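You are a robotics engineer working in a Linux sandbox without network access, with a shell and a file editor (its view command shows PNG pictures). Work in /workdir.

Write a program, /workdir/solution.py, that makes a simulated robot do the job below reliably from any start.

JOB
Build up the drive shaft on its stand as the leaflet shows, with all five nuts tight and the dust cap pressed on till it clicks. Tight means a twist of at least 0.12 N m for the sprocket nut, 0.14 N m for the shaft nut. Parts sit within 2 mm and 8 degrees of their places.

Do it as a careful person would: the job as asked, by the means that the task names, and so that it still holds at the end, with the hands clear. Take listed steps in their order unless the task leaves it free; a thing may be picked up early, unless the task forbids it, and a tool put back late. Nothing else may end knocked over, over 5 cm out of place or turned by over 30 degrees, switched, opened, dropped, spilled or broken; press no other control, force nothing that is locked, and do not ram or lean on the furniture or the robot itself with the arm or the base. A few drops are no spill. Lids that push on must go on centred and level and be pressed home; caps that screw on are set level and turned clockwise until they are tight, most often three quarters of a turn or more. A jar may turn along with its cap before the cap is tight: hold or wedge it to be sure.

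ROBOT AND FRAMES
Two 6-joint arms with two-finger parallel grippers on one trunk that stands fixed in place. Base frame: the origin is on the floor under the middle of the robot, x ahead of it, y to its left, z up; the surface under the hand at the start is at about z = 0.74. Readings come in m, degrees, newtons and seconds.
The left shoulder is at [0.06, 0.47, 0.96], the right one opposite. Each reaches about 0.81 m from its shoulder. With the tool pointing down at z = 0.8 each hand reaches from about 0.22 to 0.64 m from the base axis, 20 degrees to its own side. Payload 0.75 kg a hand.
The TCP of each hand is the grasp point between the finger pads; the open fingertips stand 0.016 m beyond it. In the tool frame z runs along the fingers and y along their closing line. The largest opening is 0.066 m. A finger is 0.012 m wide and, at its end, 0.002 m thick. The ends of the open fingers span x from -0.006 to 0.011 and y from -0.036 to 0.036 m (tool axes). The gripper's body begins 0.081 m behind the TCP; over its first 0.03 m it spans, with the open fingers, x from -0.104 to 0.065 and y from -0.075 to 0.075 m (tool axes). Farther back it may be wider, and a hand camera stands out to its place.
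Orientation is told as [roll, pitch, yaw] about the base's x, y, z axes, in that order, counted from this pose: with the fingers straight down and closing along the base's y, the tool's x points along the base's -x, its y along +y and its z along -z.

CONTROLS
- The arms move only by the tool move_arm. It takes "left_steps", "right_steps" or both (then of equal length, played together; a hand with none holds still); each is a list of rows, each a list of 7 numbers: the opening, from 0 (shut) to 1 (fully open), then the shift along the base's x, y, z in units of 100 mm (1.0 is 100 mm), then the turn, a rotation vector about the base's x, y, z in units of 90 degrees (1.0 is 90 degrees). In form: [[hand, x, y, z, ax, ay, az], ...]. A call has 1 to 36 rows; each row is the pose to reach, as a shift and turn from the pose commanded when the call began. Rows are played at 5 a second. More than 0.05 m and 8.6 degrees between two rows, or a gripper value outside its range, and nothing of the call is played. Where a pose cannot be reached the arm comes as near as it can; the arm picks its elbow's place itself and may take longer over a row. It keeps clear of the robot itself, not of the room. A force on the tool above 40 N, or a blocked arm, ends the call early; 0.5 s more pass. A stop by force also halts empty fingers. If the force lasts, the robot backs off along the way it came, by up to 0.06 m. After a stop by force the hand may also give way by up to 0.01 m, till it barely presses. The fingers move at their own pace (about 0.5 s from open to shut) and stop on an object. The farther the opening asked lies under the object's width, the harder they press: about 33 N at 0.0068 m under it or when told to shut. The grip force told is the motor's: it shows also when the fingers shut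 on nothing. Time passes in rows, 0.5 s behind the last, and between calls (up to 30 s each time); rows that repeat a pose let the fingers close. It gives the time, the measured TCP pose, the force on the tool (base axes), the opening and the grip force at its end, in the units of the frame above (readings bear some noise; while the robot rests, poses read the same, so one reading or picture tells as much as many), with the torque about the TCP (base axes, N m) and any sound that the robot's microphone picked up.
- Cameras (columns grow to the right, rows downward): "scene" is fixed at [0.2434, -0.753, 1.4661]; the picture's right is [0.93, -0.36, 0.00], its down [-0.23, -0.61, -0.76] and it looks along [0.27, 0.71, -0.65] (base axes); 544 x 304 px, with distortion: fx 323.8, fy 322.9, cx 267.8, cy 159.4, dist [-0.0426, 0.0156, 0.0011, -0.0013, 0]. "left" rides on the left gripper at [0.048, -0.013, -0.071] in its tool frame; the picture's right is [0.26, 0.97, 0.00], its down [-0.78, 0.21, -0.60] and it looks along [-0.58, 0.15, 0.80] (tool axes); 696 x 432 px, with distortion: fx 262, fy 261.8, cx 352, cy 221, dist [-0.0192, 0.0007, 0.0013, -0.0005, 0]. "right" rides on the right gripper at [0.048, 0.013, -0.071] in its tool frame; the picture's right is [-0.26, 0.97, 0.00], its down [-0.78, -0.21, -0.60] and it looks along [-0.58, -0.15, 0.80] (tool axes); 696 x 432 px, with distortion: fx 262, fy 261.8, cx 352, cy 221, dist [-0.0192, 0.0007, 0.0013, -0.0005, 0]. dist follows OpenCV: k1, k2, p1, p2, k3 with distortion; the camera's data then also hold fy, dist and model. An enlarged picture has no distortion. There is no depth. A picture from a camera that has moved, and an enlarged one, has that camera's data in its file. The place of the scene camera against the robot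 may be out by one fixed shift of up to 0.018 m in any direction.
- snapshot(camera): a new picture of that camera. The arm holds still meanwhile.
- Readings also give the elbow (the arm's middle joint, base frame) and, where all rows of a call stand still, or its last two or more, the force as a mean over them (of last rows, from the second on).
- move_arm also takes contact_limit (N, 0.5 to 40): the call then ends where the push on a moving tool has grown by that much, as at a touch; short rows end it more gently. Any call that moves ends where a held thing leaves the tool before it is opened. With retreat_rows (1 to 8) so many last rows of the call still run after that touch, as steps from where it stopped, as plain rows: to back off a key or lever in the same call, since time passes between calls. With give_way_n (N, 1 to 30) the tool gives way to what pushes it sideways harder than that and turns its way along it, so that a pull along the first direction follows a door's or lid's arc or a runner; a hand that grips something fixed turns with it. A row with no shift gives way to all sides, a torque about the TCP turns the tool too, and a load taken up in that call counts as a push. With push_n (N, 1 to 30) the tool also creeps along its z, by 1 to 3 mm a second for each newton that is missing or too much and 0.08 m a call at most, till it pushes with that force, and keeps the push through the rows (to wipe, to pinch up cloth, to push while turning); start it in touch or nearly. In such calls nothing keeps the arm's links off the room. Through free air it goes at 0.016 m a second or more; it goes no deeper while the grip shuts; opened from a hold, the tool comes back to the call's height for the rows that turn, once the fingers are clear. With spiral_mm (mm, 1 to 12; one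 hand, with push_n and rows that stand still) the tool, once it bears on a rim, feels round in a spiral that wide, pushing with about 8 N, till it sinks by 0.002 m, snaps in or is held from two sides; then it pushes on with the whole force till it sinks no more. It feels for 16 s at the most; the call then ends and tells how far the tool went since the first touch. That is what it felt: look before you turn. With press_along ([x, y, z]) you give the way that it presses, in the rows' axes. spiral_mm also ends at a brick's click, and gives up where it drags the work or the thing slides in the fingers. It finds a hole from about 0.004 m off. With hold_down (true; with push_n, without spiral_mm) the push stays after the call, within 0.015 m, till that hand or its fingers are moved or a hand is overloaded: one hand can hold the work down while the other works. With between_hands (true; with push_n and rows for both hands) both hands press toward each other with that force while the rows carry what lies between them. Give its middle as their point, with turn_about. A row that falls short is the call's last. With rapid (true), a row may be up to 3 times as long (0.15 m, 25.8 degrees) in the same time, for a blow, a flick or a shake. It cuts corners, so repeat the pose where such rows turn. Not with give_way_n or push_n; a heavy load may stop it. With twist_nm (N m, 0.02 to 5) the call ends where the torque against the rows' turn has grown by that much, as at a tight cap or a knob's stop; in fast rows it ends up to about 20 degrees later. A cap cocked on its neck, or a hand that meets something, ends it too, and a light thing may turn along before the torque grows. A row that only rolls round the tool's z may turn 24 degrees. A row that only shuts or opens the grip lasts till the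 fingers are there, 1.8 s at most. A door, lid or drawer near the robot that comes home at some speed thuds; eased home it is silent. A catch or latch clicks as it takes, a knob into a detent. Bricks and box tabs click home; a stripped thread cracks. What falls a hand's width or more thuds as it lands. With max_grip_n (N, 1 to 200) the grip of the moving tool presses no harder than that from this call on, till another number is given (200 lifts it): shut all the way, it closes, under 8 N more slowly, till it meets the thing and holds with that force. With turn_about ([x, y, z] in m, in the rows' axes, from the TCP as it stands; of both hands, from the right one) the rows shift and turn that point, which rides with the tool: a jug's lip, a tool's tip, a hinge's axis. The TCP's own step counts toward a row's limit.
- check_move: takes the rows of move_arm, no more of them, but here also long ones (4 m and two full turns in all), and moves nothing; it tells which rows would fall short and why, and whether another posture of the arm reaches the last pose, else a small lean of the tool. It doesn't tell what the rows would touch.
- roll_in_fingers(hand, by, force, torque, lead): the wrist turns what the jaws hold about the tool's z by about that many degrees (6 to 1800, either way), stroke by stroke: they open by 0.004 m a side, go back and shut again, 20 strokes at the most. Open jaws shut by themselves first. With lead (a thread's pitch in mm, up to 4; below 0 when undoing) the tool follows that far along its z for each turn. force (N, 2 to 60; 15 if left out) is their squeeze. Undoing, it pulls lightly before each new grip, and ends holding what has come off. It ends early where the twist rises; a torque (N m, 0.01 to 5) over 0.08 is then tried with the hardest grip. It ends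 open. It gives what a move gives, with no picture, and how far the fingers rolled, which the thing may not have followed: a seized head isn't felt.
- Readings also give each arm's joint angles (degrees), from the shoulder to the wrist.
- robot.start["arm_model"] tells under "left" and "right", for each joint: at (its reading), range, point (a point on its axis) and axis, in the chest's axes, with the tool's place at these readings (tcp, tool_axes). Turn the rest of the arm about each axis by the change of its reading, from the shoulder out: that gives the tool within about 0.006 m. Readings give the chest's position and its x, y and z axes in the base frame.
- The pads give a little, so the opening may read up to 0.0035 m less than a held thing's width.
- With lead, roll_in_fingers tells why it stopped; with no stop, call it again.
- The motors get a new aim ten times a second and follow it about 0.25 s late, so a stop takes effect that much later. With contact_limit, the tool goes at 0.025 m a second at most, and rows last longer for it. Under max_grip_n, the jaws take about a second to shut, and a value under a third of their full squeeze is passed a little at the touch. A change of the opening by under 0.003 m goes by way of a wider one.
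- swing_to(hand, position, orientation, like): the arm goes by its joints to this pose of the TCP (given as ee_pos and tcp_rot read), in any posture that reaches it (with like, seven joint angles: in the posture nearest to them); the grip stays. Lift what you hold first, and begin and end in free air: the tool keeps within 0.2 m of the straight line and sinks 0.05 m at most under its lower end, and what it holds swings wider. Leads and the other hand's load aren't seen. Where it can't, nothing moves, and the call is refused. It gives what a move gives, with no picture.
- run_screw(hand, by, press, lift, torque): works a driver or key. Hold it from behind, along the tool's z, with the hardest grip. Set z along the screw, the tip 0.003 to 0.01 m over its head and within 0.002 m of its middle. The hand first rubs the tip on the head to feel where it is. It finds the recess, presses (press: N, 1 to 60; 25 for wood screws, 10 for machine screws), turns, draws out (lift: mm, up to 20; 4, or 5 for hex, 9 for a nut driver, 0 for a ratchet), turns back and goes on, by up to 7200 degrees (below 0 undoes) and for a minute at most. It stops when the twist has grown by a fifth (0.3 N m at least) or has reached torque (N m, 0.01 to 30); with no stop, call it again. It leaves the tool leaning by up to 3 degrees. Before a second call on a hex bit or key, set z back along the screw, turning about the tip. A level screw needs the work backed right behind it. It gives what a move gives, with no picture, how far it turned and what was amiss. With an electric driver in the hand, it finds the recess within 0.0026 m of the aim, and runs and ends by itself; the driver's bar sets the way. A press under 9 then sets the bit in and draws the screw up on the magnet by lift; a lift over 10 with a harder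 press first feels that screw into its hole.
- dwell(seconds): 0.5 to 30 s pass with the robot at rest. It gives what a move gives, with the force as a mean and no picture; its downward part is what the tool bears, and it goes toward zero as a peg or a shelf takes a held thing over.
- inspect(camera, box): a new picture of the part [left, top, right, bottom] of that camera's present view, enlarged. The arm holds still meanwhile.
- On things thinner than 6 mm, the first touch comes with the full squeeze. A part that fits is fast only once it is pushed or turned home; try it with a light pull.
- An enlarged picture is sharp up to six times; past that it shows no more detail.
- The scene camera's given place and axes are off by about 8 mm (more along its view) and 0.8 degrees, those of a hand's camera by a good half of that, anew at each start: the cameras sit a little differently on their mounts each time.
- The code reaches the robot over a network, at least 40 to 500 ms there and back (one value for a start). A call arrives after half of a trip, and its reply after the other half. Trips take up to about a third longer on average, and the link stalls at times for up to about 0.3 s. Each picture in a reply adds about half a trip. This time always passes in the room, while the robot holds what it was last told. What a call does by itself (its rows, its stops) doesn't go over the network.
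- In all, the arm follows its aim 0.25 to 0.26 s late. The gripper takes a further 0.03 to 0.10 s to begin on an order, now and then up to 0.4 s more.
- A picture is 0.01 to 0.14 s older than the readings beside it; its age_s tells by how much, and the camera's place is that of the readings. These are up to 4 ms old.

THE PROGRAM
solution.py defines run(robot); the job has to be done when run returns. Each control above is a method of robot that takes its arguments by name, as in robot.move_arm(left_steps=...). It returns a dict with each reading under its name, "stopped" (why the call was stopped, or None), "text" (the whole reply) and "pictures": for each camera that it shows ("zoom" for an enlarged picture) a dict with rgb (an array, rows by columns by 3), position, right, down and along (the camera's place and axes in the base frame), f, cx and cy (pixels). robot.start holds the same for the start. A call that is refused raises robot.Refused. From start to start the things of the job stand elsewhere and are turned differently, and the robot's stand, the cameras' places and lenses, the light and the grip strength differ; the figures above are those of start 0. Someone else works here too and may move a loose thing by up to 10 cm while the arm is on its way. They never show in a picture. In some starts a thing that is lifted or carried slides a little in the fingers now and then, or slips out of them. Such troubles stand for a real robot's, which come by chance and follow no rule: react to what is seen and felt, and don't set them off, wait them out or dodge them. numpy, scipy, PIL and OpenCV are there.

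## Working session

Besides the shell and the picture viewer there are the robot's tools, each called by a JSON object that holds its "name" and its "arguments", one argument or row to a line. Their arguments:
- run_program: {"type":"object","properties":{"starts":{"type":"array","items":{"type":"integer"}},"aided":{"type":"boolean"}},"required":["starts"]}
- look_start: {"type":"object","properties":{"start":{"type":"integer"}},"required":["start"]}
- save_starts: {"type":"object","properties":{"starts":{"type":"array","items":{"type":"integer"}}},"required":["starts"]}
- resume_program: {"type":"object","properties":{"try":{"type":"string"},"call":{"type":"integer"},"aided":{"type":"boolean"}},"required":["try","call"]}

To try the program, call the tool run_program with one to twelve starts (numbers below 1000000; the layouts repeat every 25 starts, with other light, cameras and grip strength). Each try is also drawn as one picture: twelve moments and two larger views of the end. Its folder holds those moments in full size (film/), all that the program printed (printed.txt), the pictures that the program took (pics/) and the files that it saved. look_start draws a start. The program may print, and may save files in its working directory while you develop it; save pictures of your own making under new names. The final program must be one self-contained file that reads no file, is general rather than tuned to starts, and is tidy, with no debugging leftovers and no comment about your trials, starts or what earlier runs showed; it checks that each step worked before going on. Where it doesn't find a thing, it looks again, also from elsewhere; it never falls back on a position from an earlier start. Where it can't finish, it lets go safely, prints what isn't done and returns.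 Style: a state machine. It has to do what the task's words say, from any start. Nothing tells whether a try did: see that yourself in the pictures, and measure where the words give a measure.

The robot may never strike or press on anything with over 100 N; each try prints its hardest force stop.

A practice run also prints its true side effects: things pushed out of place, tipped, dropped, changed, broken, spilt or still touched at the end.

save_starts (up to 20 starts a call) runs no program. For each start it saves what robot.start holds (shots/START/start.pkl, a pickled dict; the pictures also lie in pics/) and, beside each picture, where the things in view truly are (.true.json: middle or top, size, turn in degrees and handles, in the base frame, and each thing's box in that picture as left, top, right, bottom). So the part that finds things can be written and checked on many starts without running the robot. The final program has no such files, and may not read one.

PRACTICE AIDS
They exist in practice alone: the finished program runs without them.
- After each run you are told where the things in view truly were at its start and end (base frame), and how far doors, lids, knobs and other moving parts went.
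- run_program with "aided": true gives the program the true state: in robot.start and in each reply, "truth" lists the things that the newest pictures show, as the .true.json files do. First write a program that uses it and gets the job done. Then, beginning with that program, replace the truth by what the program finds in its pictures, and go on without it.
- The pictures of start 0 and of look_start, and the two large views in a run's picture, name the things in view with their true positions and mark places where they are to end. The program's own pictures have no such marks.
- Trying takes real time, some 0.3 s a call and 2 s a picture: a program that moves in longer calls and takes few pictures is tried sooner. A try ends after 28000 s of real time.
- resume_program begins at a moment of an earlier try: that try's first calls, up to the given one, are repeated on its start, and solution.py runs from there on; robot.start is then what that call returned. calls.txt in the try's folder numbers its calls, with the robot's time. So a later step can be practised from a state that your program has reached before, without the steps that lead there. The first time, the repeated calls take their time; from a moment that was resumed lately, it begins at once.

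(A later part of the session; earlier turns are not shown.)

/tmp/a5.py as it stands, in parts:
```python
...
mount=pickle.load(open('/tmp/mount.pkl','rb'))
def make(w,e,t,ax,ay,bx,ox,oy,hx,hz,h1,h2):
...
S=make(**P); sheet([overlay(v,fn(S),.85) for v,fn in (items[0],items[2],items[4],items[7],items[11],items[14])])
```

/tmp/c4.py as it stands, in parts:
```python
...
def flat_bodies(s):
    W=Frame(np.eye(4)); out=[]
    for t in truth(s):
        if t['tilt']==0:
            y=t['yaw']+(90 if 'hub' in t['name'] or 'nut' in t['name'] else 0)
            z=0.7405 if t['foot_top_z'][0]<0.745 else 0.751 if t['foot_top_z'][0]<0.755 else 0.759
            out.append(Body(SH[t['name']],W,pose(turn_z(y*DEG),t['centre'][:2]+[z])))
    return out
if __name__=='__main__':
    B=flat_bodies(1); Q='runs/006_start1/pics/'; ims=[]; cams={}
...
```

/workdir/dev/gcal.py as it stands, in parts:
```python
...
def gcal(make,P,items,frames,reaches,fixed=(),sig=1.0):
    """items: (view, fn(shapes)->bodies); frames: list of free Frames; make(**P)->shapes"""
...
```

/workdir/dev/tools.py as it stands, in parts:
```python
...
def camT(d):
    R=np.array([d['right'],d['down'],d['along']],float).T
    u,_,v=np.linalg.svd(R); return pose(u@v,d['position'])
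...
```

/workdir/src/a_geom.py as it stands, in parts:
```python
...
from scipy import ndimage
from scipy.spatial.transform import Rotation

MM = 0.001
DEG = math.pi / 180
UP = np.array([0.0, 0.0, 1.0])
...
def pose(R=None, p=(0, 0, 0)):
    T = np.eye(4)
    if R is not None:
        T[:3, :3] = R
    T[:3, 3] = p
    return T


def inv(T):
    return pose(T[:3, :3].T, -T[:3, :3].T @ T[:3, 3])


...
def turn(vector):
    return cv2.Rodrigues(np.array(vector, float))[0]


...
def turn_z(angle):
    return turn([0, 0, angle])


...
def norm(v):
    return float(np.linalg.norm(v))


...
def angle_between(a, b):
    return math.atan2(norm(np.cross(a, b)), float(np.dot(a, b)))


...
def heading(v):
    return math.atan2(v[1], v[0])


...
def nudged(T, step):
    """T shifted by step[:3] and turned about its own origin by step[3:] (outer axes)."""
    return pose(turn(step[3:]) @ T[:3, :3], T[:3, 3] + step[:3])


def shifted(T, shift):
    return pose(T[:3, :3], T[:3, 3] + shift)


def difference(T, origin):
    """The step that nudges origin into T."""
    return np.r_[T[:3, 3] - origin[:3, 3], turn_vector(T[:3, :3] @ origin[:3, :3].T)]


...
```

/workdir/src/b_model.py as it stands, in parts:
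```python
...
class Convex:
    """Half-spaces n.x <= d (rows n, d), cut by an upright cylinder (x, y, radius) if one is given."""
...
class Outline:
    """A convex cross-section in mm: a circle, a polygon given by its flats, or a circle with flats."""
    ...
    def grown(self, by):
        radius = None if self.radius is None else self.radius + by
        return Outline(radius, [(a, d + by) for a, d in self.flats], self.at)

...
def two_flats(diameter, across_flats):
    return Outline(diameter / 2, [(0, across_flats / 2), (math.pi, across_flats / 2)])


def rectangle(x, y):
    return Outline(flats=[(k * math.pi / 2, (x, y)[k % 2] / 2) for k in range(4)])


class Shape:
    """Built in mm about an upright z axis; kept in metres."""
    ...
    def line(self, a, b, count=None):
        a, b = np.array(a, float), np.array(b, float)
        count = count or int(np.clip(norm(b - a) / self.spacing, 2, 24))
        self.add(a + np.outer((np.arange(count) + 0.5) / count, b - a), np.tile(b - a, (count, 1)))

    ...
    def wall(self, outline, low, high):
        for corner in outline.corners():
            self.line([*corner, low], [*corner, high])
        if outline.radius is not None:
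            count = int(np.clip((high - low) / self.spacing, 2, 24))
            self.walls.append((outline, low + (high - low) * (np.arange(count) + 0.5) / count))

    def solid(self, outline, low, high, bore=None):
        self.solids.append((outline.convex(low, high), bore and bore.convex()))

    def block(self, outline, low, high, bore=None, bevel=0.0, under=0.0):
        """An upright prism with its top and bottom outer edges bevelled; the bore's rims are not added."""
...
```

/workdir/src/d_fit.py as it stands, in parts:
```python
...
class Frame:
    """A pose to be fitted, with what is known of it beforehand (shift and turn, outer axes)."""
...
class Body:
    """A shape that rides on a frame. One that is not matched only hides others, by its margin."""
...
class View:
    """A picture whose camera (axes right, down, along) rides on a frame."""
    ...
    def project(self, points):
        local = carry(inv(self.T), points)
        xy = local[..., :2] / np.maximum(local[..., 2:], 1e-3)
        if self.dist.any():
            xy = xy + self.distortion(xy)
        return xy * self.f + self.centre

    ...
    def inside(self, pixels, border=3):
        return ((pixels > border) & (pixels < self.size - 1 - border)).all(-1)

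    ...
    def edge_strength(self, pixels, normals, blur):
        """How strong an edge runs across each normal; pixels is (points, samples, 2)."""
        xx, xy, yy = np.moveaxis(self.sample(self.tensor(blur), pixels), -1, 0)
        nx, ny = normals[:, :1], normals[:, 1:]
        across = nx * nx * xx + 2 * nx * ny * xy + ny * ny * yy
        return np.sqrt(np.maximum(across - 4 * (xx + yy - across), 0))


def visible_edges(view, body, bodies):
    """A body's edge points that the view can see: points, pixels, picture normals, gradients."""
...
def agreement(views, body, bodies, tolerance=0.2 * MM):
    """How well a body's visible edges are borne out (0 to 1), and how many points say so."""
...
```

View /tmp/m.png

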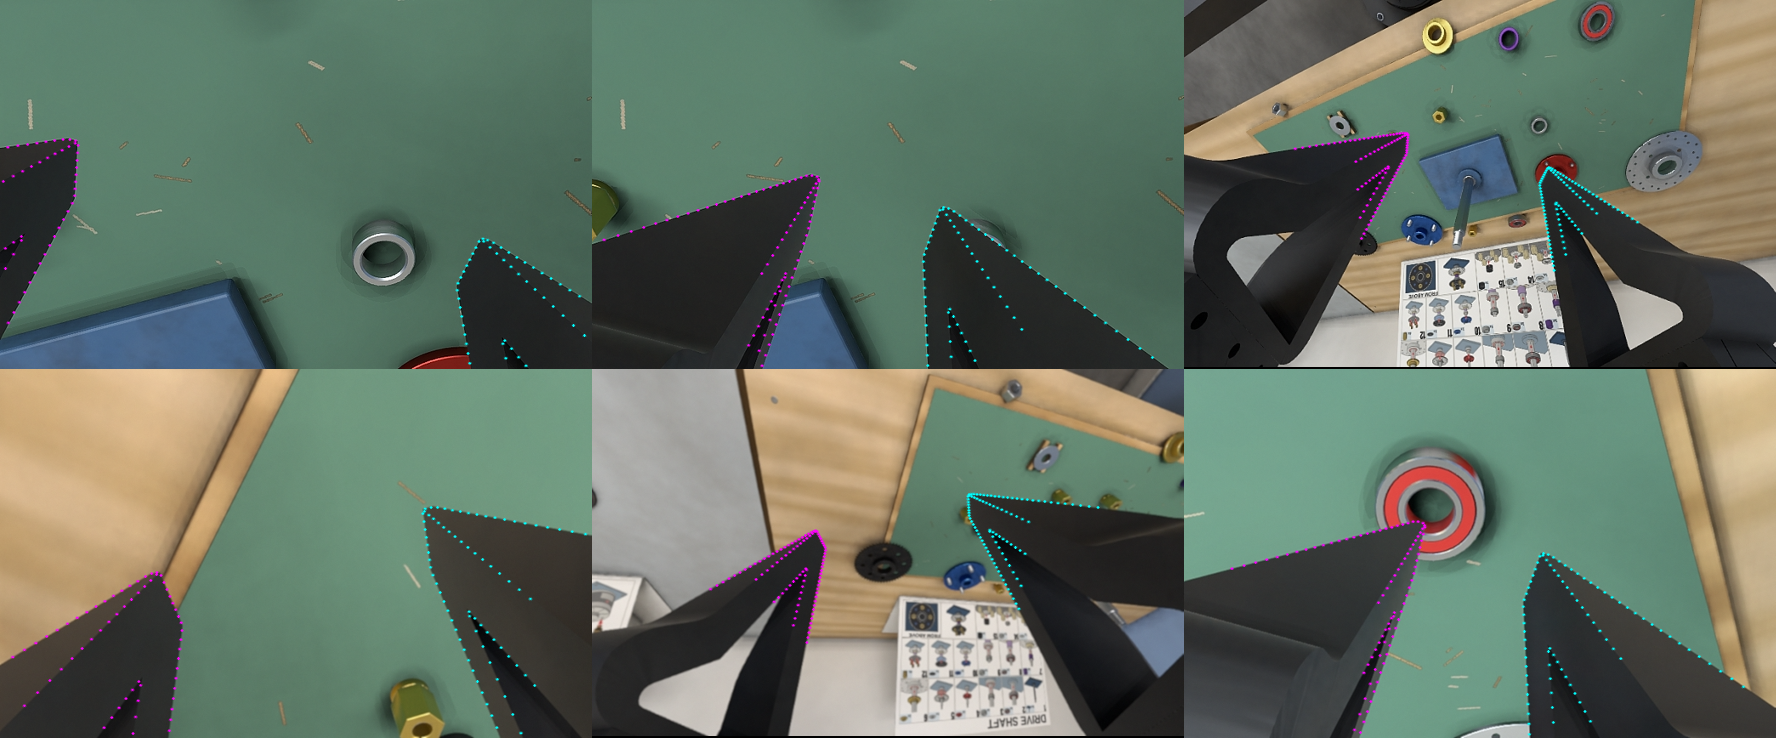

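```bash
cd /workdir; cat > /tmp/a6.py <<'E'
src=open('/tmp/a5.py').read().split('P=dict(')[0]; exec(src)
P=dict(w=5,e=-.12,t=1.66,ax=12.47,ay=3.93,bx=-19.57,ox=12.67,oy=19.2,hx=-1.31,hz=-1.7,h1=2.9,h2=-9.6)
W=Frame(np.eye(4)); S=make(**P); D=[]
for s in range(12):
    st=pickle.load(open(f'/workdir/shots/{s}/start.pkl','rb'))
    for h in ('left','right'):
        best=None; B=[Body(S[k],W,pose(None,[0,k*st[h+'_finger_gap']/2,0])) for k in (-1,1)]
        for d in itertools.product((-5,5),repeat=3):
            f=Frame(mount[1,h],.008,.4*DEG); f.T=shifted(f.T,(np.array(d)+[-4,0,-2])*MM); v=View(st['pictures'][h],f)
            fit([v],B,(.008,.005,.003,.002,.001)); a=np.mean([agreement([v],b,B)[0] for b in B])
            if best is None or a>best[0]: best=(a,f)
        f=best[1]; D.append(difference(f.T,f.prior)*U); print(s,h,round(best[0],2),D[-1],st['pictures'][h]['f'],st['pictures']['scene']['f'])
print(np.mean(D,0),np.std(D,0))
E
python3 /tmp/a6.py
```

```text
0 left 0.66 [ 0.661  5.669 -1.532 -0.172  0.024 -0.246] 262.0 323.8
0 right 0.63 [-7.758 -0.623 -2.078 -0.377  0.052  0.291] 262.0 323.8
1 left 0.68 [ 1.65   2.165 -4.918  0.095  0.314  0.028] 262.0 366.5
1 right 0.6 [-3.557 -1.636  0.785 -0.084  0.119 -0.361] 262.0 366.5
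2 left 0.66 [-4.844  1.682 -5.252 -0.07   0.245 -0.025] 262.0 317.1
2 right 0.6 [ 3.264  3.052 -5.69   0.07   0.247  0.348] 262.0 317.1
3 left 0.65 [  0.342   0.618 -10.691   0.16    0.15   -0.304] 262.0 338.3
3 right 0.71 [-8.498  2.128 -3.144 -0.15   0.023  0.296] 262.0 338.3
4 left 0.67 [-8.977  3.567  5.749  0.129  0.21   0.163] 262.0 348.0
4 right 0.62 [-5.425 -0.445 -1.323 -0.011  0.389 -0.104] 262.0 348.0
5 left 0.66 [-1.147  0.789  0.383 -0.066 -0.16   0.124] 262.0 408.2
5 right 0.66 [-1.874  3.918 -5.026 -0.239 -0.024 -0.31 ] 262.0 408.2
6 left 0.67 [-7.224  2.092 -3.001 -0.301 -0.021  0.058] 262.0 315.8
6 right 0.63 [-10.537  -3.428   3.486  -0.544   0.128   0.335] 262.0 315.8
7 left 0.65 [ 2.669 -0.42  -8.084  0.495  0.437  0.048] 262.0 316.0
7 right 0.63 [ 4.112 -3.625 -8.219 -0.212  0.255  0.634] 262.0 316.0
8 left 0.7 [-5.298 -2.458  1.542 -0.104  0.289  0.302] 262.0 299.8
8 right 0.64 [-1.79   4.945 -3.46  -0.4    0.17   0.274] 262.0 299.8
9 left 0.64 [ 0.29  -6.053 -7.935  0.371  0.306 -0.279] 262.0 343.0
9 right 0.62 [-10.028  -4.43    0.151  -0.013   0.265   0.392] 262.0 343.0
10 left 0.66 [-4.705  2.21  -4.56  -0.065  0.138  0.008] 262.0 408.2
10 right 0.65 [-4.014  1.969  0.844 -0.115  0.501  0.337] 262.0 408.2
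11 left 0.66 [-5.176  0.373  4.136  0.007  0.203  0.221] 262.0 335.0
11 right 0.64 [-4.043 -5.765 -4.031  0.21   0.052 -0.191] 262.0 335.0
[-3.413  0.262 -2.578 -0.058  0.18   0.085] [4.175 3.179 4.096 0.232 0.154 0.264]
```

```bash
cd /workdir; cat >> src/c_parts.py <<'E'


def cap_shape():
    shape = Shape(1.5)
    shape.block(Outline(14), 0, 22, None, 1.5)
    return shape


def plate_shape():
    shape = Shape(3.0)
    shape.block(rectangle(120, 150), 0, 12, None, 1.2)
    shape.block(Outline(22), 12, 19.5, None, 0.6)
    shape.block(Outline(11.5), 19.5, 23.5, None, 0.8)
    return shape


def shaft_shape():
    shape, bar, thread = Shape(1.5), two_flats(17, 14), Outline(5.9)
    shape.wall(bar, 24, 120)
    shape.wall(bar, 120, 148)
    shape.solid(bar, 23.5, 148)
    shape.rim(bar, 148)
    shape.rim(bar.grown(-1.7), 150)
    shape.solid(bar.grown(-1.7), 148, 150)
    shape.wall(thread, 150, 170)
    shape.solid(thread, 150, 170)
    shape.rim(Outline(4.9), 171.3)
    shape.solid(Outline(4.9), 170, 171.3)
    return shape


def finger_shape(side):
    """A wedge that ends at z = 0, its gripping edge on y = 0."""
    shape, mirror = Shape(), np.array([1, side, 1])
    tip = np.array([[5, -0.12, 0], [-5, -0.12, 0], [5, 1.54, 0], [-5, 1.54, 0]]) * mirror
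    back = np.array([[12.5, 3.93, -40], [-19.6, 3.93, -40], [12.7, 19.2, -40], [-19.6, 19.2, -40]]) * mirror
    shape.line(tip[0], tip[1], 8)
    shape.line(tip[0], tip[2], 2)
    for k in range(3):
        shape.line(tip[k], back[k], 20)
    for x in (2.9, -9.6):
        shape.line(np.array([-1.3, 1.67, -17.7]) * mirror, np.array([x, 3.93, -40]) * mirror, 8)
    faces = ConvexHull(np.vstack([tip, tip + 1.9 * (back - tip)]) * MM).equations
    shape.solids.append((Convex(np.unique(faces.round(7), axis=0) * [1, 1, 1, -1]), None))
    return shape
E
sed -i 's/^from scipy.spatial.transform import Rotation/from scipy.spatial import ConvexHull\nfrom scipy.spatial.transform import Rotation/' src/a_geom.py
cat > src/e_kin.py <<'E'


# ----------------------------------------------------------------------------
# Arm kinematics. A hand's frame lies between its fingertips, with the tool's axes
# ----------------------------------------------------------------------------

SIDES = {"left": 1, "right": -1}
UPPER_ARM, FOREARM, WRIST, ELBOW_SET = 0.3059, 0.3, 0.1997, 11.25 * DEG
LOWEST = np.array([-175, -104, 13, -175, -105, -175]) * DEG
HIGHEST = np.array([175, 70, 178, 175, 126, 175]) * DEG
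TCP_TO_HAND = pose(None, [0.0034, 0, 0.018])
TOOL_DOWN = np.diag([-1.0, 1.0, -1.0])


def shoulder(hand):
    return np.array([0.06, 0.47 * SIDES[hand], 0.96])


def turn_y(angle):
    return turn([0, angle, 0])


def chain(hand, q):
    """The hand's pose at these joint angles, and a point on each joint's axis with its direction."""
    waist = turn_z(q[0])
    forearm = waist @ turn_y(q[1] + q[2])
    rolled = forearm @ turn_z(q[3])
    R = rolled @ turn_y(q[4]) @ turn_z(q[5])
    base = shoulder(hand)
    elbow = base + UPPER_ARM * (waist @ turn_y(q[1] + ELBOW_SET))[:, 2]
    wrist = elbow + FOREARM * forearm[:, 2]
    points = np.array([base, base, elbow, wrist, wrist, wrist])
    axes = np.array([UP, waist[:, 1], waist[:, 1], forearm[:, 2], rolled[:, 1], R[:, 2]])
    return pose(R, wrist + WRIST * R[:, 2]) @ TCP_TO_HAND, points, axes


def jacobian(hand, q):
    T, points, axes = chain(hand, q)
    return np.vstack([np.cross(axes, T[:3, 3] - points).T, axes.T])


def solve_joints(hand, T, near=None):
    """Joint angles that put the hand at T, the nearest to near; None where there are none."""
    T = T @ inv(TCP_TO_HAND)
    wrist = T[:3, 3] - WRIST * T[:3, 2] - shoulder(hand)
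    bend = (wrist @ wrist - UPPER_ARM ** 2 - FOREARM ** 2) / (2 * UPPER_ARM * FOREARM)
    if abs(bend) >= 1:
        return None
    bend = math.acos(bend)
    lean = math.atan2(norm(wrist[:2]), wrist[2])
    lean -= math.atan2(FOREARM * math.sin(bend), UPPER_ARM + FOREARM * math.cos(bend))
    R = (turn_z(heading(wrist)) @ turn_y(lean + bend)).T @ T[:3, :3]
    arm = [heading(wrist), lean - ELBOW_SET, bend + ELBOW_SET]
    options = [np.array(arm + [heading(s * R[:2, 2]), s * angle_between(R[:, 2], UP),
                               heading(s * R[2, :2] * [-1, 1])]) for s in (1, -1)]
    options = [q for q in options if (q > LOWEST).all() and (q < HIGHEST).all()]
    near = np.zeros(6) if near is None else near
    return min(options, key=lambda q: norm((q - near)[3:] * [2, 1, 1]), default=None)


def read_joints(reply, hand):
    side = -SIDES[hand]
    return np.delete(reply[hand + "_joint angles"], 2) * DEG * [side, 1, 1, side, 1, side]


def read_hand(reply, hand):
    R = Rotation.from_euler("xyz", reply[hand + "_tcp_rot"], degrees=True).as_matrix()
    return pose(R @ TOOL_DOWN, reply[hand + "_ee_pos"]) @ TCP_TO_HAND


def read_camera(picture):
    u, _, v = np.linalg.svd(np.array([picture["right"], picture["down"], picture["along"]], float).T)
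    return pose(u @ v, picture["position"])
E
cat > /tmp/a7.py <<'E'
exec(open('/workdir/dev/gcal.py').read())
L=pickle.load(open('/workdir/runs/008_start1/log.pkl','rb'))
D=[];E=[]
for l in L:
    h=l[1]; q=read_joints(l[2],h); T=read_hand(l[2],h); D.append(difference(chain(h,q)[0],T)*U); E.append((solve_joints(h,T,q)-q)/DEG)
D=np.array(D); print(D.mean(0),D.std(0),np.abs(D).max(0)); print(np.std(E,0))
print(L[5][3]['right'].tolist(),L[5][3]['position'].tolist())
E
python3 /tmp/a7.py
```

```text
[ 0.086  0.007  0.03   0.017  0.023 -0.009] [0.251 0.219 0.279 0.062 0.061 0.068] [0.677 0.627 0.574 0.159 0.2   0.152]
[0.037 0.046 0.053 0.052 0.05  0.072]
[-0.193, 0.9793, -0.0603] [0.498, 0.3439, 1.0432]
```

```bash
cd /workdir; cat > /tmp/a8.py <<'E'
exec(open('/workdir/dev/gcal.py').read())
exec(open('/tmp/c4.py').read().split("if __name__")[0].split('\n',1)[1])
s=int(sys.argv[1]); L=pickle.load(open(f'/workdir/runs/008_start{s}/log.pkl','rb'))
mount=pickle.load(open('/tmp/mount.pkl','rb')); W=Frame(np.eye(4)); FS={k:finger_shape(k) for k in (-1,1)}
def calib_mount(h):
    Z=[l for l in L if l[0]=='fingers' and l[1]==h]; best=None; T0=inv(TCP_TO_HAND)@mount[1,h]
    B=lambda l:[Body(FS[k],W,pose(None,[0,k*l[2][h+'_finger_gap']/2,0])) for k in (-1,1)]
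    for d in itertools.product((-4,4),repeat=3):
        f=Frame(T0,.005,.4*DEG); f.T=shifted(f.T,np.array(d)*MM); v=View(Z[1][3],f); b=B(Z[1])
        fit([v],b,(.005,.003,.002,.001,.0005)); a=np.mean([agreement([v],x,b)[0] for x in b])
        if best is None or a>best[0]: best=(a,f)
    return best[1].T
B=flat_bodies(s); out=[]
def coarse(d,T0,span,n):
    v=View(d,Frame(T0)); E=[visible_edges(v,b,[b]) for b in B]; P=np.vstack([e[0] for e in E])[::3]; N=np.vstack([e[2] for e in E])[::3]
    if len(P)<10: return [T0]
    g=np.linspace(-span,span,n); res=[]
    for r in itertools.product(g,g,g[::2]):
        T=pose(T0[:3,:3]@turn(r),T0[:3,3]); v.frame.T=T; px=v.project(P); e=v.edge_strength(px[:,None],N,2.2)[:,0]*v.inside(px)
        res.append((np.mean(e/(e+4)),T))
    res.sort(key=lambda x:-x[0]); return [r[1] for r in res[:6]]
for h in ('left','right'):
    M=calib_mount(h); err=None; print(h,difference(M,inv(TCP_TO_HAND)@mount[1,h])*U)
    for l in L:
        if l[1]!=h or l[0]=='fingers': continue
        Hr=camT(l[3])@inv(mount[1,h])@TCP_TO_HAND
        T0=Hr@(np.eye(4) if err is None else err)@M; best=None
        for T in ([T0] if err is not None else [])+(coarse(l[3],T0,10*DEG,25) if err is None else coarse(l[3],T0,2.5*DEG,7)[:4] if l[0]=='pose' else []):
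            f=Frame(T,.01,.03); v=View(l[3],f); BB=B+[Body(FS[k],f,inv(M)@pose(None,[0,k*.033,0]),False,.001) for k in (-1,1)]
            fit([v],BB,(.008,.005,.003,.002,.001)); A=np.array([agreement([v],b,BB) for b in B]); a=(A[:,0]*A[:,1]).sum()/max(A[:,1].sum(),1)
            if best is None or a>best[0]: best=(a,f,A[:,1].sum())
        Ht=best[1].T@inv(M); sd=np.sqrt(np.diag(best[1].covariance))*U
        if best[0]>.3 and best[2]>600: err=inv(Hr)@Ht
        out.append((l[0],h,Hr,Ht,best[0],best[1].covariance,l[2],M))
        print(l[0],round(best[0],2),int(best[2]),difference(inv(Hr)@Ht,np.eye(4))*U,sd[:3].max().round(1),(solve_joints(h,Hr)/DEG).round(0))
pickle.dump(out,open(f'/tmp/reg{s}.pkl','wb'))
E
(python3 /tmp/a8.py 1 > /tmp/o1 & python3 /tmp/a8.py 3 > /tmp/o3; wait; python3 /tmp/a8.py 6 >/tmp/o6); cat /tmp/o1; grep -v step /tmp/o3
```

```text
left [ 5.308  2.204 -3.688  0.228  0.407  0.068]
pose 0.53 2330 [ 1.235 -3.766 -1.843  2.714 -0.858 -4.858] 0.3 [-42.   8.  85.  -0.  87.  -2.]
pose 0.53 2085 [-0.637 -1.666 -3.371  2.243 -2.215 -5.035] 0.4 [-24.  21.  71.  -5.  83.  23.]
pose 0.47 2381 [-1.065 -1.737 -3.046  1.127 -2.382 -6.3  ] 0.3 [-29.  -6. 112.  -6.  57.  36.]
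pose 0.53 2416 [-0.441 -4.511 -1.657  2.175 -2.216 -5.166] 0.5 [-25.  -6. 100.  -1.  82.  22.]
pose 0.46 842 [-0.803  0.227 -5.146 -0.877 -2.986 -5.395] 1.1 [-51.  21.  72.  -7.  73.  95.]
pose 0.6 1037 [ 1.247 -1.174 -3.131  2.629 -0.871 -5.502] 1.1 [-14.  25.  71.   1.  75. -10.]
pose 0.48 1921 [-0.026 -2.592 -1.712  1.777 -2.555 -4.057] 0.6 [-36.  35.  46.   0. 103.  33.]
pose 0.51 1663 [ 2.013 -1.25  -2.35   2.442 -0.681 -5.636] 0.5 [-38.  19.  80.   3.  70.  -9.]
pose 0.5 2181 [-2.195 -2.426 -2.581 -0.03  -3.406 -4.271] 0.6 [-30.  22.  60.  -2.  98.  71.]
pose 0.5 2289 [-1.299 -2.667 -2.568  1.408 -2.165 -6.232] 0.4 [-38. -10. 117. -12.  59.  26.]
pose 0.41 1447 [ 0.397 -1.079 -2.702  2.017 -2.467 -5.386] 0.5 [-46.  21.  74.  -6.  77.  30.]
pose 0.53 2267 [ 1.337 -1.748 -2.36   2.783 -0.361 -5.035] 0.3 [-41.  23.  71.   0.  83. -12.]
pose 0.47 1440 [-4.103 -1.285 -1.036 -0.703 -3.246 -5.176] 0.7 [-50.  -9. 102.  -4.  79.  86.]
pose 0.37 2160 [-4.22   3.215  0.453  3.176  1.212 -5.07 ] 0.5 [-37. -20. 113.   4.  73. -28.]
pose 0.47 1533 [-0.663  1.77  -3.622  0.7   -2.087 -6.982] 0.2 [-33.   9. 118. -18.  40.  33.]
pose 0.51 1647 [-1.045 -1.417 -2.369  1.213 -2.503 -6.643] 0.3 [-12.  -3. 127.  -2.  52.  42.]
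pose 0.5 2556 [-2.061 -1.396 -1.476  0.108 -3.159 -6.249] 0.2 [-17.   4. 118.  -1.  60.  70.]
pose 0.48 1867 [-0.089  1.68  -3.53   0.752 -1.808 -7.05 ] 0.2 [-34.   4. 120. -11.  37.  27.]
pose 0.56 1370 [-0.205 -1.634 -2.22   1.915 -1.379 -6.724] 0.3 [-14.  -1. 131.  -1.  49.  10.]
pose 0.52 1681 [ 0.655 -1.459 -2.286  1.78  -1.331 -6.645] 0.2 [-39.   7. 116.  -2.  50.   9.]
pose 0.43 749 [-1.874 -1.084 -2.815 -1.308 -2.322 -6.612] 0.7 [-45.   3. 122.  -5.  51. 105.]
pose 0.62 899 [ 0.949 -0.984 -2.398  2.13   0.4   -6.605] 0.4 [-17.   8. 117.   2.  53. -29.]
step0 0.52 1973 [ 1.155 -1.18  -2.944  2.281 -1.025 -5.849] 0.3 [-42.  15.  84.  -0.  66.   1.]
step 0.52 1924 [ 1.149 -1.103 -2.674  2.286 -1.059 -5.827] 0.3 [-42.  16.  84.  -0.  66.   1.]
step 0.52 1920 [ 1.077 -1.136 -2.683  2.283 -1.044 -5.838] 0.3 [-42.  16.  84.  -0.  66.   1.]
step 0.52 1894 [ 1.069 -0.913 -2.816  2.303 -1.068 -5.843] 0.3 [-42.  16.  84.  -0.  66.   1.]
step 0.52 1874 [ 0.835 -1.224 -2.736  2.295 -1.029 -5.843] 0.3 [-42.  16.  83.  -0.  66.   1.]
step 0.52 1871 [ 0.856 -1.175 -2.656  2.295 -1.032 -5.838] 0.3 [-42.  16.  83.  -0.  66.   1.]
step 0.52 1869 [ 0.836 -1.213 -2.679  2.294 -1.024 -5.844] 0.3 [-42.  16.  83.  -0.  66.   1.]
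step 0.52 1872 [ 1.07  -1.102 -2.853  2.278 -1.049 -5.842] 0.3 [-42.  16.  83.  -0.  66.   1.]
step 0.52 1937 [ 0.985 -1.336 -2.65   2.284 -1.024 -5.858] 0.3 [-42.  16.  84.  -0.  66.   1.]
step 0.52 1938 [ 1.083 -1.315 -2.692  2.283 -1.031 -5.855] 0.3 [-42.  16.  84.  -0.  66.   1.]
step 0.51 1947 [ 1.11  -1.128 -2.891  2.283 -1.027 -5.851] 0.3 [-42.  16.  84.  -0.  66.   1.]
step 0.52 1980 [ 1.038 -1.418 -2.799  2.281 -1.024 -5.845] 0.3 [-42.  16.  84.  -0.  67.   1.]
step 0.51 1987 [ 0.967 -1.125 -2.78   2.319 -1.026 -5.823] 0.3 [-42.  16.  84.  -0.  67.   1.]
step 0.51 1983 [ 1.088 -1.143 -2.739  2.334 -1.035 -5.806] 0.3 [-42.  16.  84.  -0.  67.   1.]
step 0.52 1950 [ 1.17  -1.029 -2.78   2.304 -1.012 -5.828] 0.3 [-42.  16.  84.  -0.  67.   1.]
step 0.52 1910 [ 1.05  -1.209 -2.81   2.268 -1.046 -5.854] 0.3 [-42.  16.  84.  -0.  66.   1.]
step 0.52 1966 [ 1.094 -1.267 -2.795  2.278 -1.034 -5.865] 0.3 [-42.  16.  84.  -0.  66.   1.]
step 0.51 1989 [ 0.996 -1.041 -2.656  2.298 -1.012 -5.851] 0.3 [-42.  16.  84.  -0.  66.   1.]
step 0.51 1988 [ 1.099 -1.103 -2.706  2.274 -1.039 -5.859] 0.3 [-42.  16.  84.  -0.  66.   1.]
step 0.52 1984 [ 1.177 -1.156 -2.657  2.277 -1.032 -5.856] 0.3 [-42.  16.  84.  -0.  66.   0.]
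right [-0.084 -1.95   2.469 -0.192  0.177 -0.424]
pose 0.35 1687 [ 3.204  4.239 -5.829 -4.136 -1.524 -5.431] 0.8 [42.  9. 85.  0. 86.  2.]
pose 0.39 1344 [ 2.342  5.508 -4.144 -3.519 -1.051 -3.933] 0.6 [ 32. -11. 117.  -2.  66.  10.]
pose 0.33 2577 [ 1.665  2.527 -6.915 -3.066 -2.369 -3.72 ] 0.5 [ 45. -11. 112.  -2.  61. -14.]
pose 0.39 2120 [-0.985  1.402 -7.085 -2.337 -2.638 -3.264] 0.4 [ 21.  -8. 117.  11.  53. -16.]
pose 0.35 1760 [-0.837 -2.722 -7.698  2.836 -3.025 -3.955] 0.6 [  17.   -9.  114.   15.   62. -116.]
pose 0.17 2275 [ -5.018  15.225 -15.941   0.01   -0.976  -3.541] 0.7 [ 36.  12.  86.  -1.  72. -27.]
pose 0.19 1040 [ -7.053  12.262 -14.398   0.147  -0.668  -3.753] 2.1 [ 13.  21.  75.   6.  68. -14.]
pose 0.1 1196 [-2.878 11.518  0.159  2.751 -4.07  -6.775] 1.8 [ 25.  14.  81.  -2.  89. -21.]
pose 0.09 2790 [-6.968  2.37  -4.377  2.96  -3.032 -6.905] 1.1 [ 42.   7.  83.  -0.  89. -55.]
pose 0.07 1307 [ -3.378 -11.801 -12.937   0.013  -0.515  -5.167] 2.5 [ 20.  33.  43.   0. 101. -31.]
pose 0.4 1536 [ 0.748  3.04  -6.166 -2.629 -1.841 -3.247] 0.4 [ 35.  -4. 113.   3.  54.  -4.]
pose 0.31 1861 [ 0.714  5.12  -8.648 -3.593 -2.583 -4.9  ] 1.1 [ 29.  -7. 106.   1.  79. -19.]
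pose 0.34 2632 [-0.167  3.172 -6.849  0.164 -4.23  -4.223] 0.5 [ 34.  14.  79.   1.  70. -70.]
pose 0.31 2692 [ 1.236  6.841 -3.703 -3.109 -3.492 -5.85 ] 0.6 [ 45.   3.  87.  -2.  93. -26.]
pose 0.38 1081 [ 2.275  3.604 -3.584 -3.636 -1.187 -3.718] 0.5 [ 32.  15. 107.  -2.  62.   5.]
pose 0.37 1220 [ 1.959  1.787 -6.247 -2.558 -0.412 -2.552] 0.5 [ 53.  10. 119.  -0.  42.  21.]
pose 0.11 1623 [-11.481   3.206  -6.924  -4.528  -3.084  -3.147] 0.9 [   7.    6.  116.    2.   60. -105.]
pose 0.4 1131 [ 2.708  0.56  -5.707 -2.639  0.515 -2.968] 0.5 [ 54.   8. 110.  -6.  48.  38.]
pose 0.35 396 [-1.138  0.642 -7.464 -1.838  0.083 -2.495] 3.8 [ 24.  -3. 133.  -0.  37.  22.]
pose 0.32 1511 [-1.265 -0.979 -4.857 -1.841 -2.058 -2.581] 0.6 [ 39.   2. 130.   9.  36. -12.]
pose 0.3 1977 [-3.243  2.749 -4.037  0.372 -4.057 -3.475] 0.4 [ 25.   9. 116.   1.  58. -78.]
pose 0.36 2021 [ 0.35   6.237 -4.62  -3.396 -2.31  -3.957] 0.5 [ 48.  -2. 123.  -0.  64. -14.]
step0 0.39 1732 [ 0.868  1.153 -6.308 -3.512 -1.495 -4.096] 0.4 [42. 16. 84. -0. 67. -0.]
left [ 3.743  0.903 -8.886  0.332  0.201 -0.187]
pose 0.49 2244 [ 0.196  3.864 -2.107 -3.162  0.631 -2.209] 0.6 [-42.  10.  84.  -1.  87.  -2.]
pose 0.54 1698 [ 1.866  2.231 -1.853 -2.269  1.518 -2.016] 0.7 [-24.  19.  70.  -5.  84.  24.]
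pose 0.45 1997 [ 2.301  1.871 -1.667 -1.374  1.892 -1.018] 0.5 [-29.  -7. 112.  -6.  57.  36.]
pose 0.47 1607 [ 0.207  2.934 -5.306 -2.517  1.977 -1.97 ] 1.0 [-25.  -5. 100.  -1.  82.  22.]
pose 0.45 1734 [ 4.206 -2.119  0.438  1.077  2.042 -1.644] 0.5 [-51.  21.  72.  -8.  73.  95.]
pose 0.68 330 [-1.55   1.305 -2.752 -2.751  0.328 -1.316] 2.4 [-13.  25.  71.   0.  75. -10.]
pose 0.53 1914 [ 1.767  1.471 -2.413 -2.058  1.921 -2.958] 0.6 [-35.  37.  43.   0. 104.  34.]
pose 0.58 890 [-1.674  1.546 -2.019 -3.209  0.688 -1.387] 1.3 [-38.  19.  80.   3.  70.  -9.]
pose 0.46 3057 [ 2.924  0.933 -2.406 -0.198  2.574 -2.722] 0.5 [-30.  23.  60.  -2.  99.  71.]
pose 0.43 2024 [ 2.51   3.118 -1.66  -1.781  1.817 -1.177] 0.4 [-38. -10. 118. -12.  59.  25.]
pose 0.5 2103 [ 2.997  2.841 -0.513 -1.94   1.996 -1.769] 0.4 [-46.  22.  73.  -6.  78.  30.]
pose 0.55 1459 [-0.991  2.93  -2.198 -3.261  0.314 -1.961] 0.5 [-41.  23.  71.   0.  82. -12.]
pose 0.4 1490 [12.272 -3.894 -1.593  0.073  0.998 -1.831] 1.1 [-51. -10. 103.  -4.  78.  86.]
pose 0.46 1703 [-2.77   3.792 -2.814 -2.941 -0.47  -1.571] 0.5 [-37. -19. 112.   3.  73. -28.]
pose 0.47 1414 [ 2.833  0.723 -0.305 -0.927  1.613 -0.503] 0.3 [-32.   9. 119. -19.  39.  34.]
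pose 0.37 899 [ 2.881  1.741 -2.635 -1.286  1.647 -0.942] 0.8 [-13.  -4. 127.  -2.  53.  41.]
pose 0.43 2255 [ 3.865  1.536 -3.816 -0.011  2.239 -1.21 ] 0.4 [-17.   5. 117.  -1.  60.  70.]
pose 0.47 1586 [ 2.404  0.912 -0.572 -1.045  1.447 -0.374] 0.2 [-34.   5. 120. -11.  37.  27.]
pose 0.48 664 [ 1.378  3.06  -3.221 -2.031  0.957 -0.805] 0.6 [-15.  -2. 130.  -1.  49.  10.]
pose 0.47 1677 [ 1.601  3.51  -2.322 -2.22   1.237 -0.782] 0.2 [-39.   7. 117.  -1.  50.   9.]
pose 0.52 1005 [ 4.982 -1.952 -1.635  1.531  1.363 -0.896] 0.5 [-44.   3. 121.  -5.  52. 105.]
pose 0.49 180 [  3.083   3.667 -12.239  -3.886  -0.84   -1.118] 2.5 [-17.   7. 117.   3.  53. -29.]
right [-5.278  1.787 -1.096 -0.258  0.209  0.24 ]
pose 0.52 1454 [ 0.9   -3.864 -3.518  0.062  0.768  2.518] 0.5 [41.  8. 85.  0. 86.  2.]
pose 0.48 1239 [ 1.273 -2.629 -1.476  0.345  0.439  2.575] 0.6 [ 32. -12. 117.  -2.  65.  10.]
pose 0.44 1865 [ 3.679 -3.132 -2.083 -0.169  0.538  2.588] 0.4 [ 45. -10. 112.  -2.  60. -14.]
pose 0.49 1434 [ 0.654 -1.034 -1.82  -0.116  0.631  2.707] 0.5 [ 21.  -8. 116.  11.  53. -15.]
pose 0.51 2280 [ 1.484  2.045 -1.582 -0.754 -1.228  2.706] 0.6 [  17.   -9.  115.   16.   61. -117.]
pose 0.46 1268 [ 3.386 -2.768 -2.42  -0.519  0.337  2.577] 0.6 [ 36.  12.  86.  -1.  72. -27.]
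pose 0.37 469 [-2.542 -3.238 -3.332 -0.662  1.183  2.492] 2.4 [ 13.  20.  75.   6.  68. -14.]
pose 0.57 1171 [ 1.703 -1.891 -2.92  -0.37   0.443  2.499] 1.0 [ 25.  14.  80.  -2.  89. -21.]
pose 0.5 2855 [ 5.164 -0.477 -3.497 -0.93  -0.072  2.503] 0.4 [ 43.   6.  84.   0.  89. -56.]
pose 0.54 619 [ 4.109  0.108 -4.193 -0.209 -0.199  2.541] 2.4 [ 20.  34.  42.   0. 101. -31.]
pose 0.52 1387 [ 1.534 -3.455 -2.121 -0.041  0.618  2.635] 0.4 [ 35.  -4. 114.   3.  53.  -3.]
pose 0.43 1205 [ 2.65  -2.072 -2.07  -0.337  0.38   2.469] 0.7 [ 29.  -7. 105.   1.  80. -18.]
pose 0.47 1850 [ 3.931  1.571 -2.254 -0.716 -0.33   2.606] 0.7 [ 34.  14.  79.   1.  70. -70.]
pose 0.47 2916 [ 3.736 -2.602 -3.323 -0.513  0.523  2.534] 0.4 [ 45.   3.  88.  -1.  92. -25.]
pose 0.52 798 [ 1.01  -3.125 -3.313  0.175  0.888  2.584] 0.4 [ 32.  15. 108.  -2.  61.   5.]
pose 0.47 994 [ 0.915 -5.259 -3.132  0.472  0.693  2.675] 0.2 [ 53.  10. 118.  -1.  43.  20.]
pose 0.42 3043 [ 0.43   1.704 -2.645 -0.991 -1.011  2.594] 0.2 [   7.    6.  116.    2.   59. -104.]
pose 0.53 1209 [-0.826 -6.08  -2.317  0.802  0.471  2.661] 0.4 [ 54.   8. 111.  -6.  48.  37.]
pose 0.38 669 [-0.105 -2.299 -1.815  0.625  0.709  2.732] 0.8 [ 24.  -3. 133.  -1.  37.  22.]
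pose 0.39 941 [ 2.106 -3.173 -2.576 -0.234  0.622  2.64 ] 0.3 [ 39.   3. 129.  10.  36. -13.]
pose 0.46 2924 [ 2.695  2.011 -3.018 -0.919 -0.454  2.639] 0.2 [ 24.   9. 117.   1.  58. -78.]
pose 0.48 2452 [ 3.629 -2.926 -2.024 -0.195  0.547  2.595] 0.2 [ 49.  -2. 122.  -0.  65. -14.]
```

```bash
cd /workdir; cat > /tmp/a9.py <<'E'
exec(open('/workdir/dev/gcal.py').read())
from scipy.optimize import least_squares
def grav(h,q):
    T,P,A=chain(h,q); 
    ms=[(1,0.8,(P[1]+P[2])/2),(2,0.8,(P[2]+P[3])/2),(4,0.8,P[3]+0.08*T[:3,2])]
    return np.array([sum(np.cross(c-P[j],[0,0,-9.81*m])@A[j] for k,m,c in ms if k>=j) for j in range(6)])
for s in (1,3,6):
    R=pickle.load(open(f'/tmp/reg{s}.pkl','rb'))
    for h in ('left','right'):
        D=[r for r in R if r[1]==h and r[0]!='step' and r[4]>.29 and np.sqrt(r[5][0,0]+r[5][1,1]+r[5][2,2])<.0013]
        Q=[solve_joints(h,r[2]) for r in D]; G=[grav(h,q) for q in Q]
        dirs=[]
        allq=[(solve_joints(h,r[2]),r) for r in R if r[1]==h]
        for r in D:
            i=[k for k,(q,x) in enumerate(allq) if x is r][0]; dirs.append(np.sign(allq[i][0]-allq[i-1][0])*(i>0))
        for name,use in (('off',[0]),('off+sag',[0,1]),('off+tool',[0,3]),('off+sag+tool',[0,1,3]),('+lash',[0,1,2,3]),('+gain',[0,1,3,4])):
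            m=np.zeros((5,6)); m[use]=1
            def raw(p):
                p=p.reshape(5,6)*m
                return np.array([difference(r[3],chain(h,q+DEG*(p[0]+p[1]*g+p[2]*d+p[4]*(q-np.mean(Q,0))))[0]@nudged(np.eye(4),p[3]/U)) for q,g,d,r in zip(Q,G,dirs,D)])*U
            o=least_squares(lambda p:np.r_[(raw(p)/[.6,.6,.6,.1,.1,.1]).ravel(),p/np.repeat([4,1,.3,1,1],6)],np.zeros(30),loss='soft_l1')
            e=raw(o.x); print(s,h,len(D),name,(1.48*np.median(np.abs(e),0)).round(2),*[o.x.reshape(5,6)[u].round(2) for u in use])
E
python3 /tmp/a9.py
```

```text
1 left 22 off [0.82 0.35 1.11 0.24 0.17 0.06] [ 1.17 -1.04  1.11 -2.99 -1.13 -3.52]
1 left 22 off+sag [0.86 0.38 0.57 0.21 0.2  0.07] [ 1.17 -1.31  1.12 -2.95 -1.14 -3.53] [ 0.    0.05  0.   -0.96  0.07  0.  ]
1 left 22 off+tool [0.6  0.33 0.64 0.07 0.08 0.05] [ 1.13 -0.69  0.77 -3.03 -0.75 -3.37] [ 0.36  0.34 -0.8  -0.19 -0.4  -0.18]
1 left 22 off+sag+tool [0.57 0.33 0.38 0.06 0.08 0.05] [ 1.12 -0.87  0.76 -3.02 -0.72 -3.38] [-0.    0.03  0.01  0.13  0.04  0.  ] [ 0.26  0.4  -0.6  -0.18 -0.41 -0.19]
1 left 22 +lash [0.54 0.35 0.4  0.05 0.07 0.04] [ 1.12 -0.89  0.64 -3.02 -0.71 -3.38] [ 0.    0.03  0.04 -0.14  0.05  0.  ] [ 0.01  0.02  0.04 -0.02  0.03 -0.  ] [ 0.29  0.48 -0.54 -0.18 -0.41 -0.19]
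1 left 22 +gain [0.46 0.4  0.48 0.09 0.06 0.03] [ 1.16  0.05  0.35 -3.02 -0.77 -3.35] [ 0.   -0.15  0.16 -0.02 -0.61  0.  ] [ 0.15  0.14 -0.91 -0.17 -0.39 -0.17] [ 0.18  0.75 -0.27 -0.05 -0.42 -0.02]
1 right 15 off [0.74 1.01 1.02 0.28 0.2  0.1 ] [-1.6  -1.58  1.13  4.28 -0.79 -7.35]
1 right 15 off+sag [0.74 0.91 0.54 0.22 0.21 0.09] [-1.59 -2.11  1.43  4.26 -0.83 -7.34] [-0.    0.11 -0.08 -0.73  0.1   0.  ]
1 right 15 off+tool [0.98 0.5  0.85 0.15 0.11 0.09] [-1.64 -0.96  0.56  4.25 -0.37 -7.12] [ 1.25  0.85 -1.36  0.1  -0.53 -0.27]
1 right 15 off+sag+tool [0.88 0.43 0.67 0.11 0.1  0.09] [-1.64 -1.27  1.04  4.22 -0.34 -7.09] [-0.    0.05 -0.14  0.    0.12  0.  ] [ 1.2   0.91 -0.87  0.08 -0.51 -0.27]
1 right 15 +lash [0.96 0.52 0.62 0.14 0.07 0.09] [-1.64 -1.27  1.13  4.23 -0.36 -7.1 ] [ 0.    0.05 -0.17 -0.03  0.37  0.  ] [ 0.03  0.    0.01 -0.01  0.05 -0.  ] [ 1.28  0.88 -0.94  0.09 -0.5  -0.27]
1 right 15 +gain [0.81 0.63 0.71 0.09 0.12 0.1 ] [-1.61 -0.51  0.69  4.19 -0.25 -7.07] [ 0.   -0.12 -0.03 -0.25 -0.34 -0.  ] [ 0.92  0.63 -0.68  0.08 -0.56 -0.26] [ 0.34  0.76 -0.3  -0.33 -0.38  0.03]
3 left 17 off [0.87 1.9  0.64 0.22 0.11 0.17] [-0.74  0.24 -0.72  2.7   1.17 -3.17]
3 left 17 off+sag [0.64 1.67 0.57 0.18 0.14 0.15] [-0.74  0.2  -0.33  2.66  1.08 -3.17] [-0.    0.01 -0.12  0.91  1.05  0.  ]
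3 left 17 off+tool [0.72 0.77 0.71 0.14 0.08 0.1 ] [-0.69  0.93 -0.79  2.58  1.03 -2.93] [ 0.21 -0.34 -4.45 -0.38 -0.32 -0.13]
3 left 17 off+sag+tool [0.62 0.68 0.46 0.13 0.1  0.11] [-0.71  1.27 -0.83  2.59  0.99 -2.97] [ 0.   -0.05  0.01  0.37 -0.14  0.  ] [ 0.28 -0.34 -4.99 -0.35 -0.35 -0.13]
3 left 17 +lash [0.49 0.42 0.48 0.12 0.06 0.08] [-0.73  1.21 -0.92  2.62  1.02 -2.98] [-0.   -0.05  0.03  0.    0.4   0.  ] [-0.04  0.01  0.03 -0.04  0.07  0.01] [ 0.14 -0.23 -4.73 -0.35 -0.37 -0.14]
3 left 17 +gain [0.39 0.62 0.49 0.13 0.07 0.12] [-0.7   0.37 -1.13  2.59  1.19 -2.96] [ 0.    0.11  0.05  0.38 -0.25 -0.  ] [ 0.27 -0.46 -4.13 -0.36 -0.35 -0.13] [-0.08 -0.58  0.29 -0.07  0.11 -0.05]
3 right 21 off [0.56 0.94 0.89 0.34 0.25 0.06] [-0.61 -0.03 -0.47  0.22  1.21  1.9 ]
3 right 21 off+sag [0.33 1.1  0.89 0.28 0.22 0.05] [-0.63  0.01 -0.11  0.21  1.17  1.87] [ 0.   -0.01 -0.11 -1.92  0.51  0.  ]
3 right 21 off+tool [0.4  1.33 0.83 0.11 0.18 0.04] [-0.6   0.29 -0.47  0.26  1.33  1.77] [-0.73 -0.61 -2.16  0.18 -0.48  0.13]
3 right 21 off+sag+tool [0.46 1.47 0.75 0.11 0.11 0.03] [-0.62  0.69 -0.38  0.25  1.25  1.76] [ 0.   -0.07 -0.02 -0.8  -0.08  0.  ] [-0.66 -0.4  -2.67  0.15 -0.49  0.12]
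3 right 21 +lash [0.43 1.21 0.7  0.12 0.12 0.05] [-0.61  0.7  -0.45  0.26  1.26  1.76] [ 0.   -0.07 -0.   -0.35 -0.31  0.  ] [-0.02 -0.01 -0.02  0.04 -0.02 -0.  ] [-0.62 -0.36 -2.68  0.16 -0.48  0.12]
3 right 21 +gain [0.49 1.21 0.61 0.12 0.09 0.05] [-0.63 -0.01 -0.63  0.26  1.38  1.75] [ 0.    0.08  0.02 -0.34 -0.57 -0.  ] [-0.36 -0.24 -2.21  0.15 -0.47  0.12] [-0.26 -0.67  0.16  0.2  -0.17 -0.06]
6 left 16 off [1.33 0.72 0.84 0.24 0.28 0.09] [-2.33 -0.64  0.53  4.72 -1.87 -1.61]
6 left 16 off+sag [1.43 1.11 0.67 0.25 0.17 0.1 ] [-2.34 -0.99  1.1   4.72 -1.78 -1.63] [-0.    0.06 -0.16  0.44 -1.1   0.  ]
6 left 16 off+tool [1.23 0.72 0.64 0.18 0.16 0.07] [-2.04 -0.24  0.07  4.43 -1.38 -1.15] [-0.03 -1.48 -0.85 -0.47 -0.26 -0.02]
6 left 16 off+sag+tool [1.18 0.64 0.38 0.26 0.1  0.07] [-2.06 -0.46  0.65  4.43 -1.27 -1.18] [ 0.    0.03 -0.17  0.07 -0.61  0.  ] [-0.05 -1.28 -0.54 -0.48 -0.27 -0.02]
6 left 16 +lash [1.02 0.71 0.47 0.23 0.11 0.08] [-2.06 -0.42  0.71  4.4  -1.24 -1.16] [-0.    0.03 -0.2   0.47 -0.75  0.  ] [-0.01 -0.01 -0.02  0.05 -0.03 -0.03] [-0.07 -1.26 -0.61 -0.5  -0.29 -0.02]
6 left 16 +gain [1.26 0.73 0.51 0.27 0.13 0.05] [-2.05 -1.84  0.82  4.41 -1.17 -1.17] [ 0.    0.32 -0.27  0.07 -0.27  0.  ] [ 0.11 -1.4  -0.2  -0.5  -0.27 -0.02] [-0.15 -1.14  0.44 -0.05  0.4  -0.08]
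6 right 21 off [0.66 0.8  0.45 0.39 0.24 0.14] [-1.13  0.34 -0.87  1.96  1.82  1.7 ]
6 right 21 off+sag [0.66 0.49 0.47 0.38 0.18 0.15] [-1.15  0.3  -0.48  1.95  1.79  1.67] [-0.    0.01 -0.12 -2.65  0.59  0.  ]
6 right 21 off+tool [0.47 1.   0.56 0.16 0.13 0.06] [-1.18  0.57 -0.97  2.08  2.15  1.48] [-0.76 -0.34 -1.    0.32 -0.48  0.11]
6 right 21 off+sag+tool [0.47 1.05 0.44 0.17 0.13 0.07] [-1.18  0.64 -0.88  2.06  2.12  1.49] [-0.   -0.01 -0.03 -0.78  0.21 -0.  ] [-0.72 -0.26 -1.02  0.3  -0.46  0.1 ]
6 right 21 +lash [0.37 0.85 0.39 0.16 0.09 0.07] [-1.19  0.59 -0.77  2.09  2.09  1.46] [ 0.   -0.   -0.06 -0.64  0.39  0.  ] [ 0.01 -0.03 -0.03  0.02  0.04  0.01] [-0.58 -0.39 -0.94  0.33 -0.42  0.11]
6 right 21 +gain [0.27 0.84 0.49 0.18 0.15 0.06] [-1.18  0.61 -0.45  2.08  2.11  1.48] [-0.   -0.01 -0.15 -0.26  0.29 -0.  ] [-0.74 -0.29 -1.06  0.3  -0.46  0.1 ] [-0.07 -0.27 -0.24  0.19 -0.1  -0.05]
```

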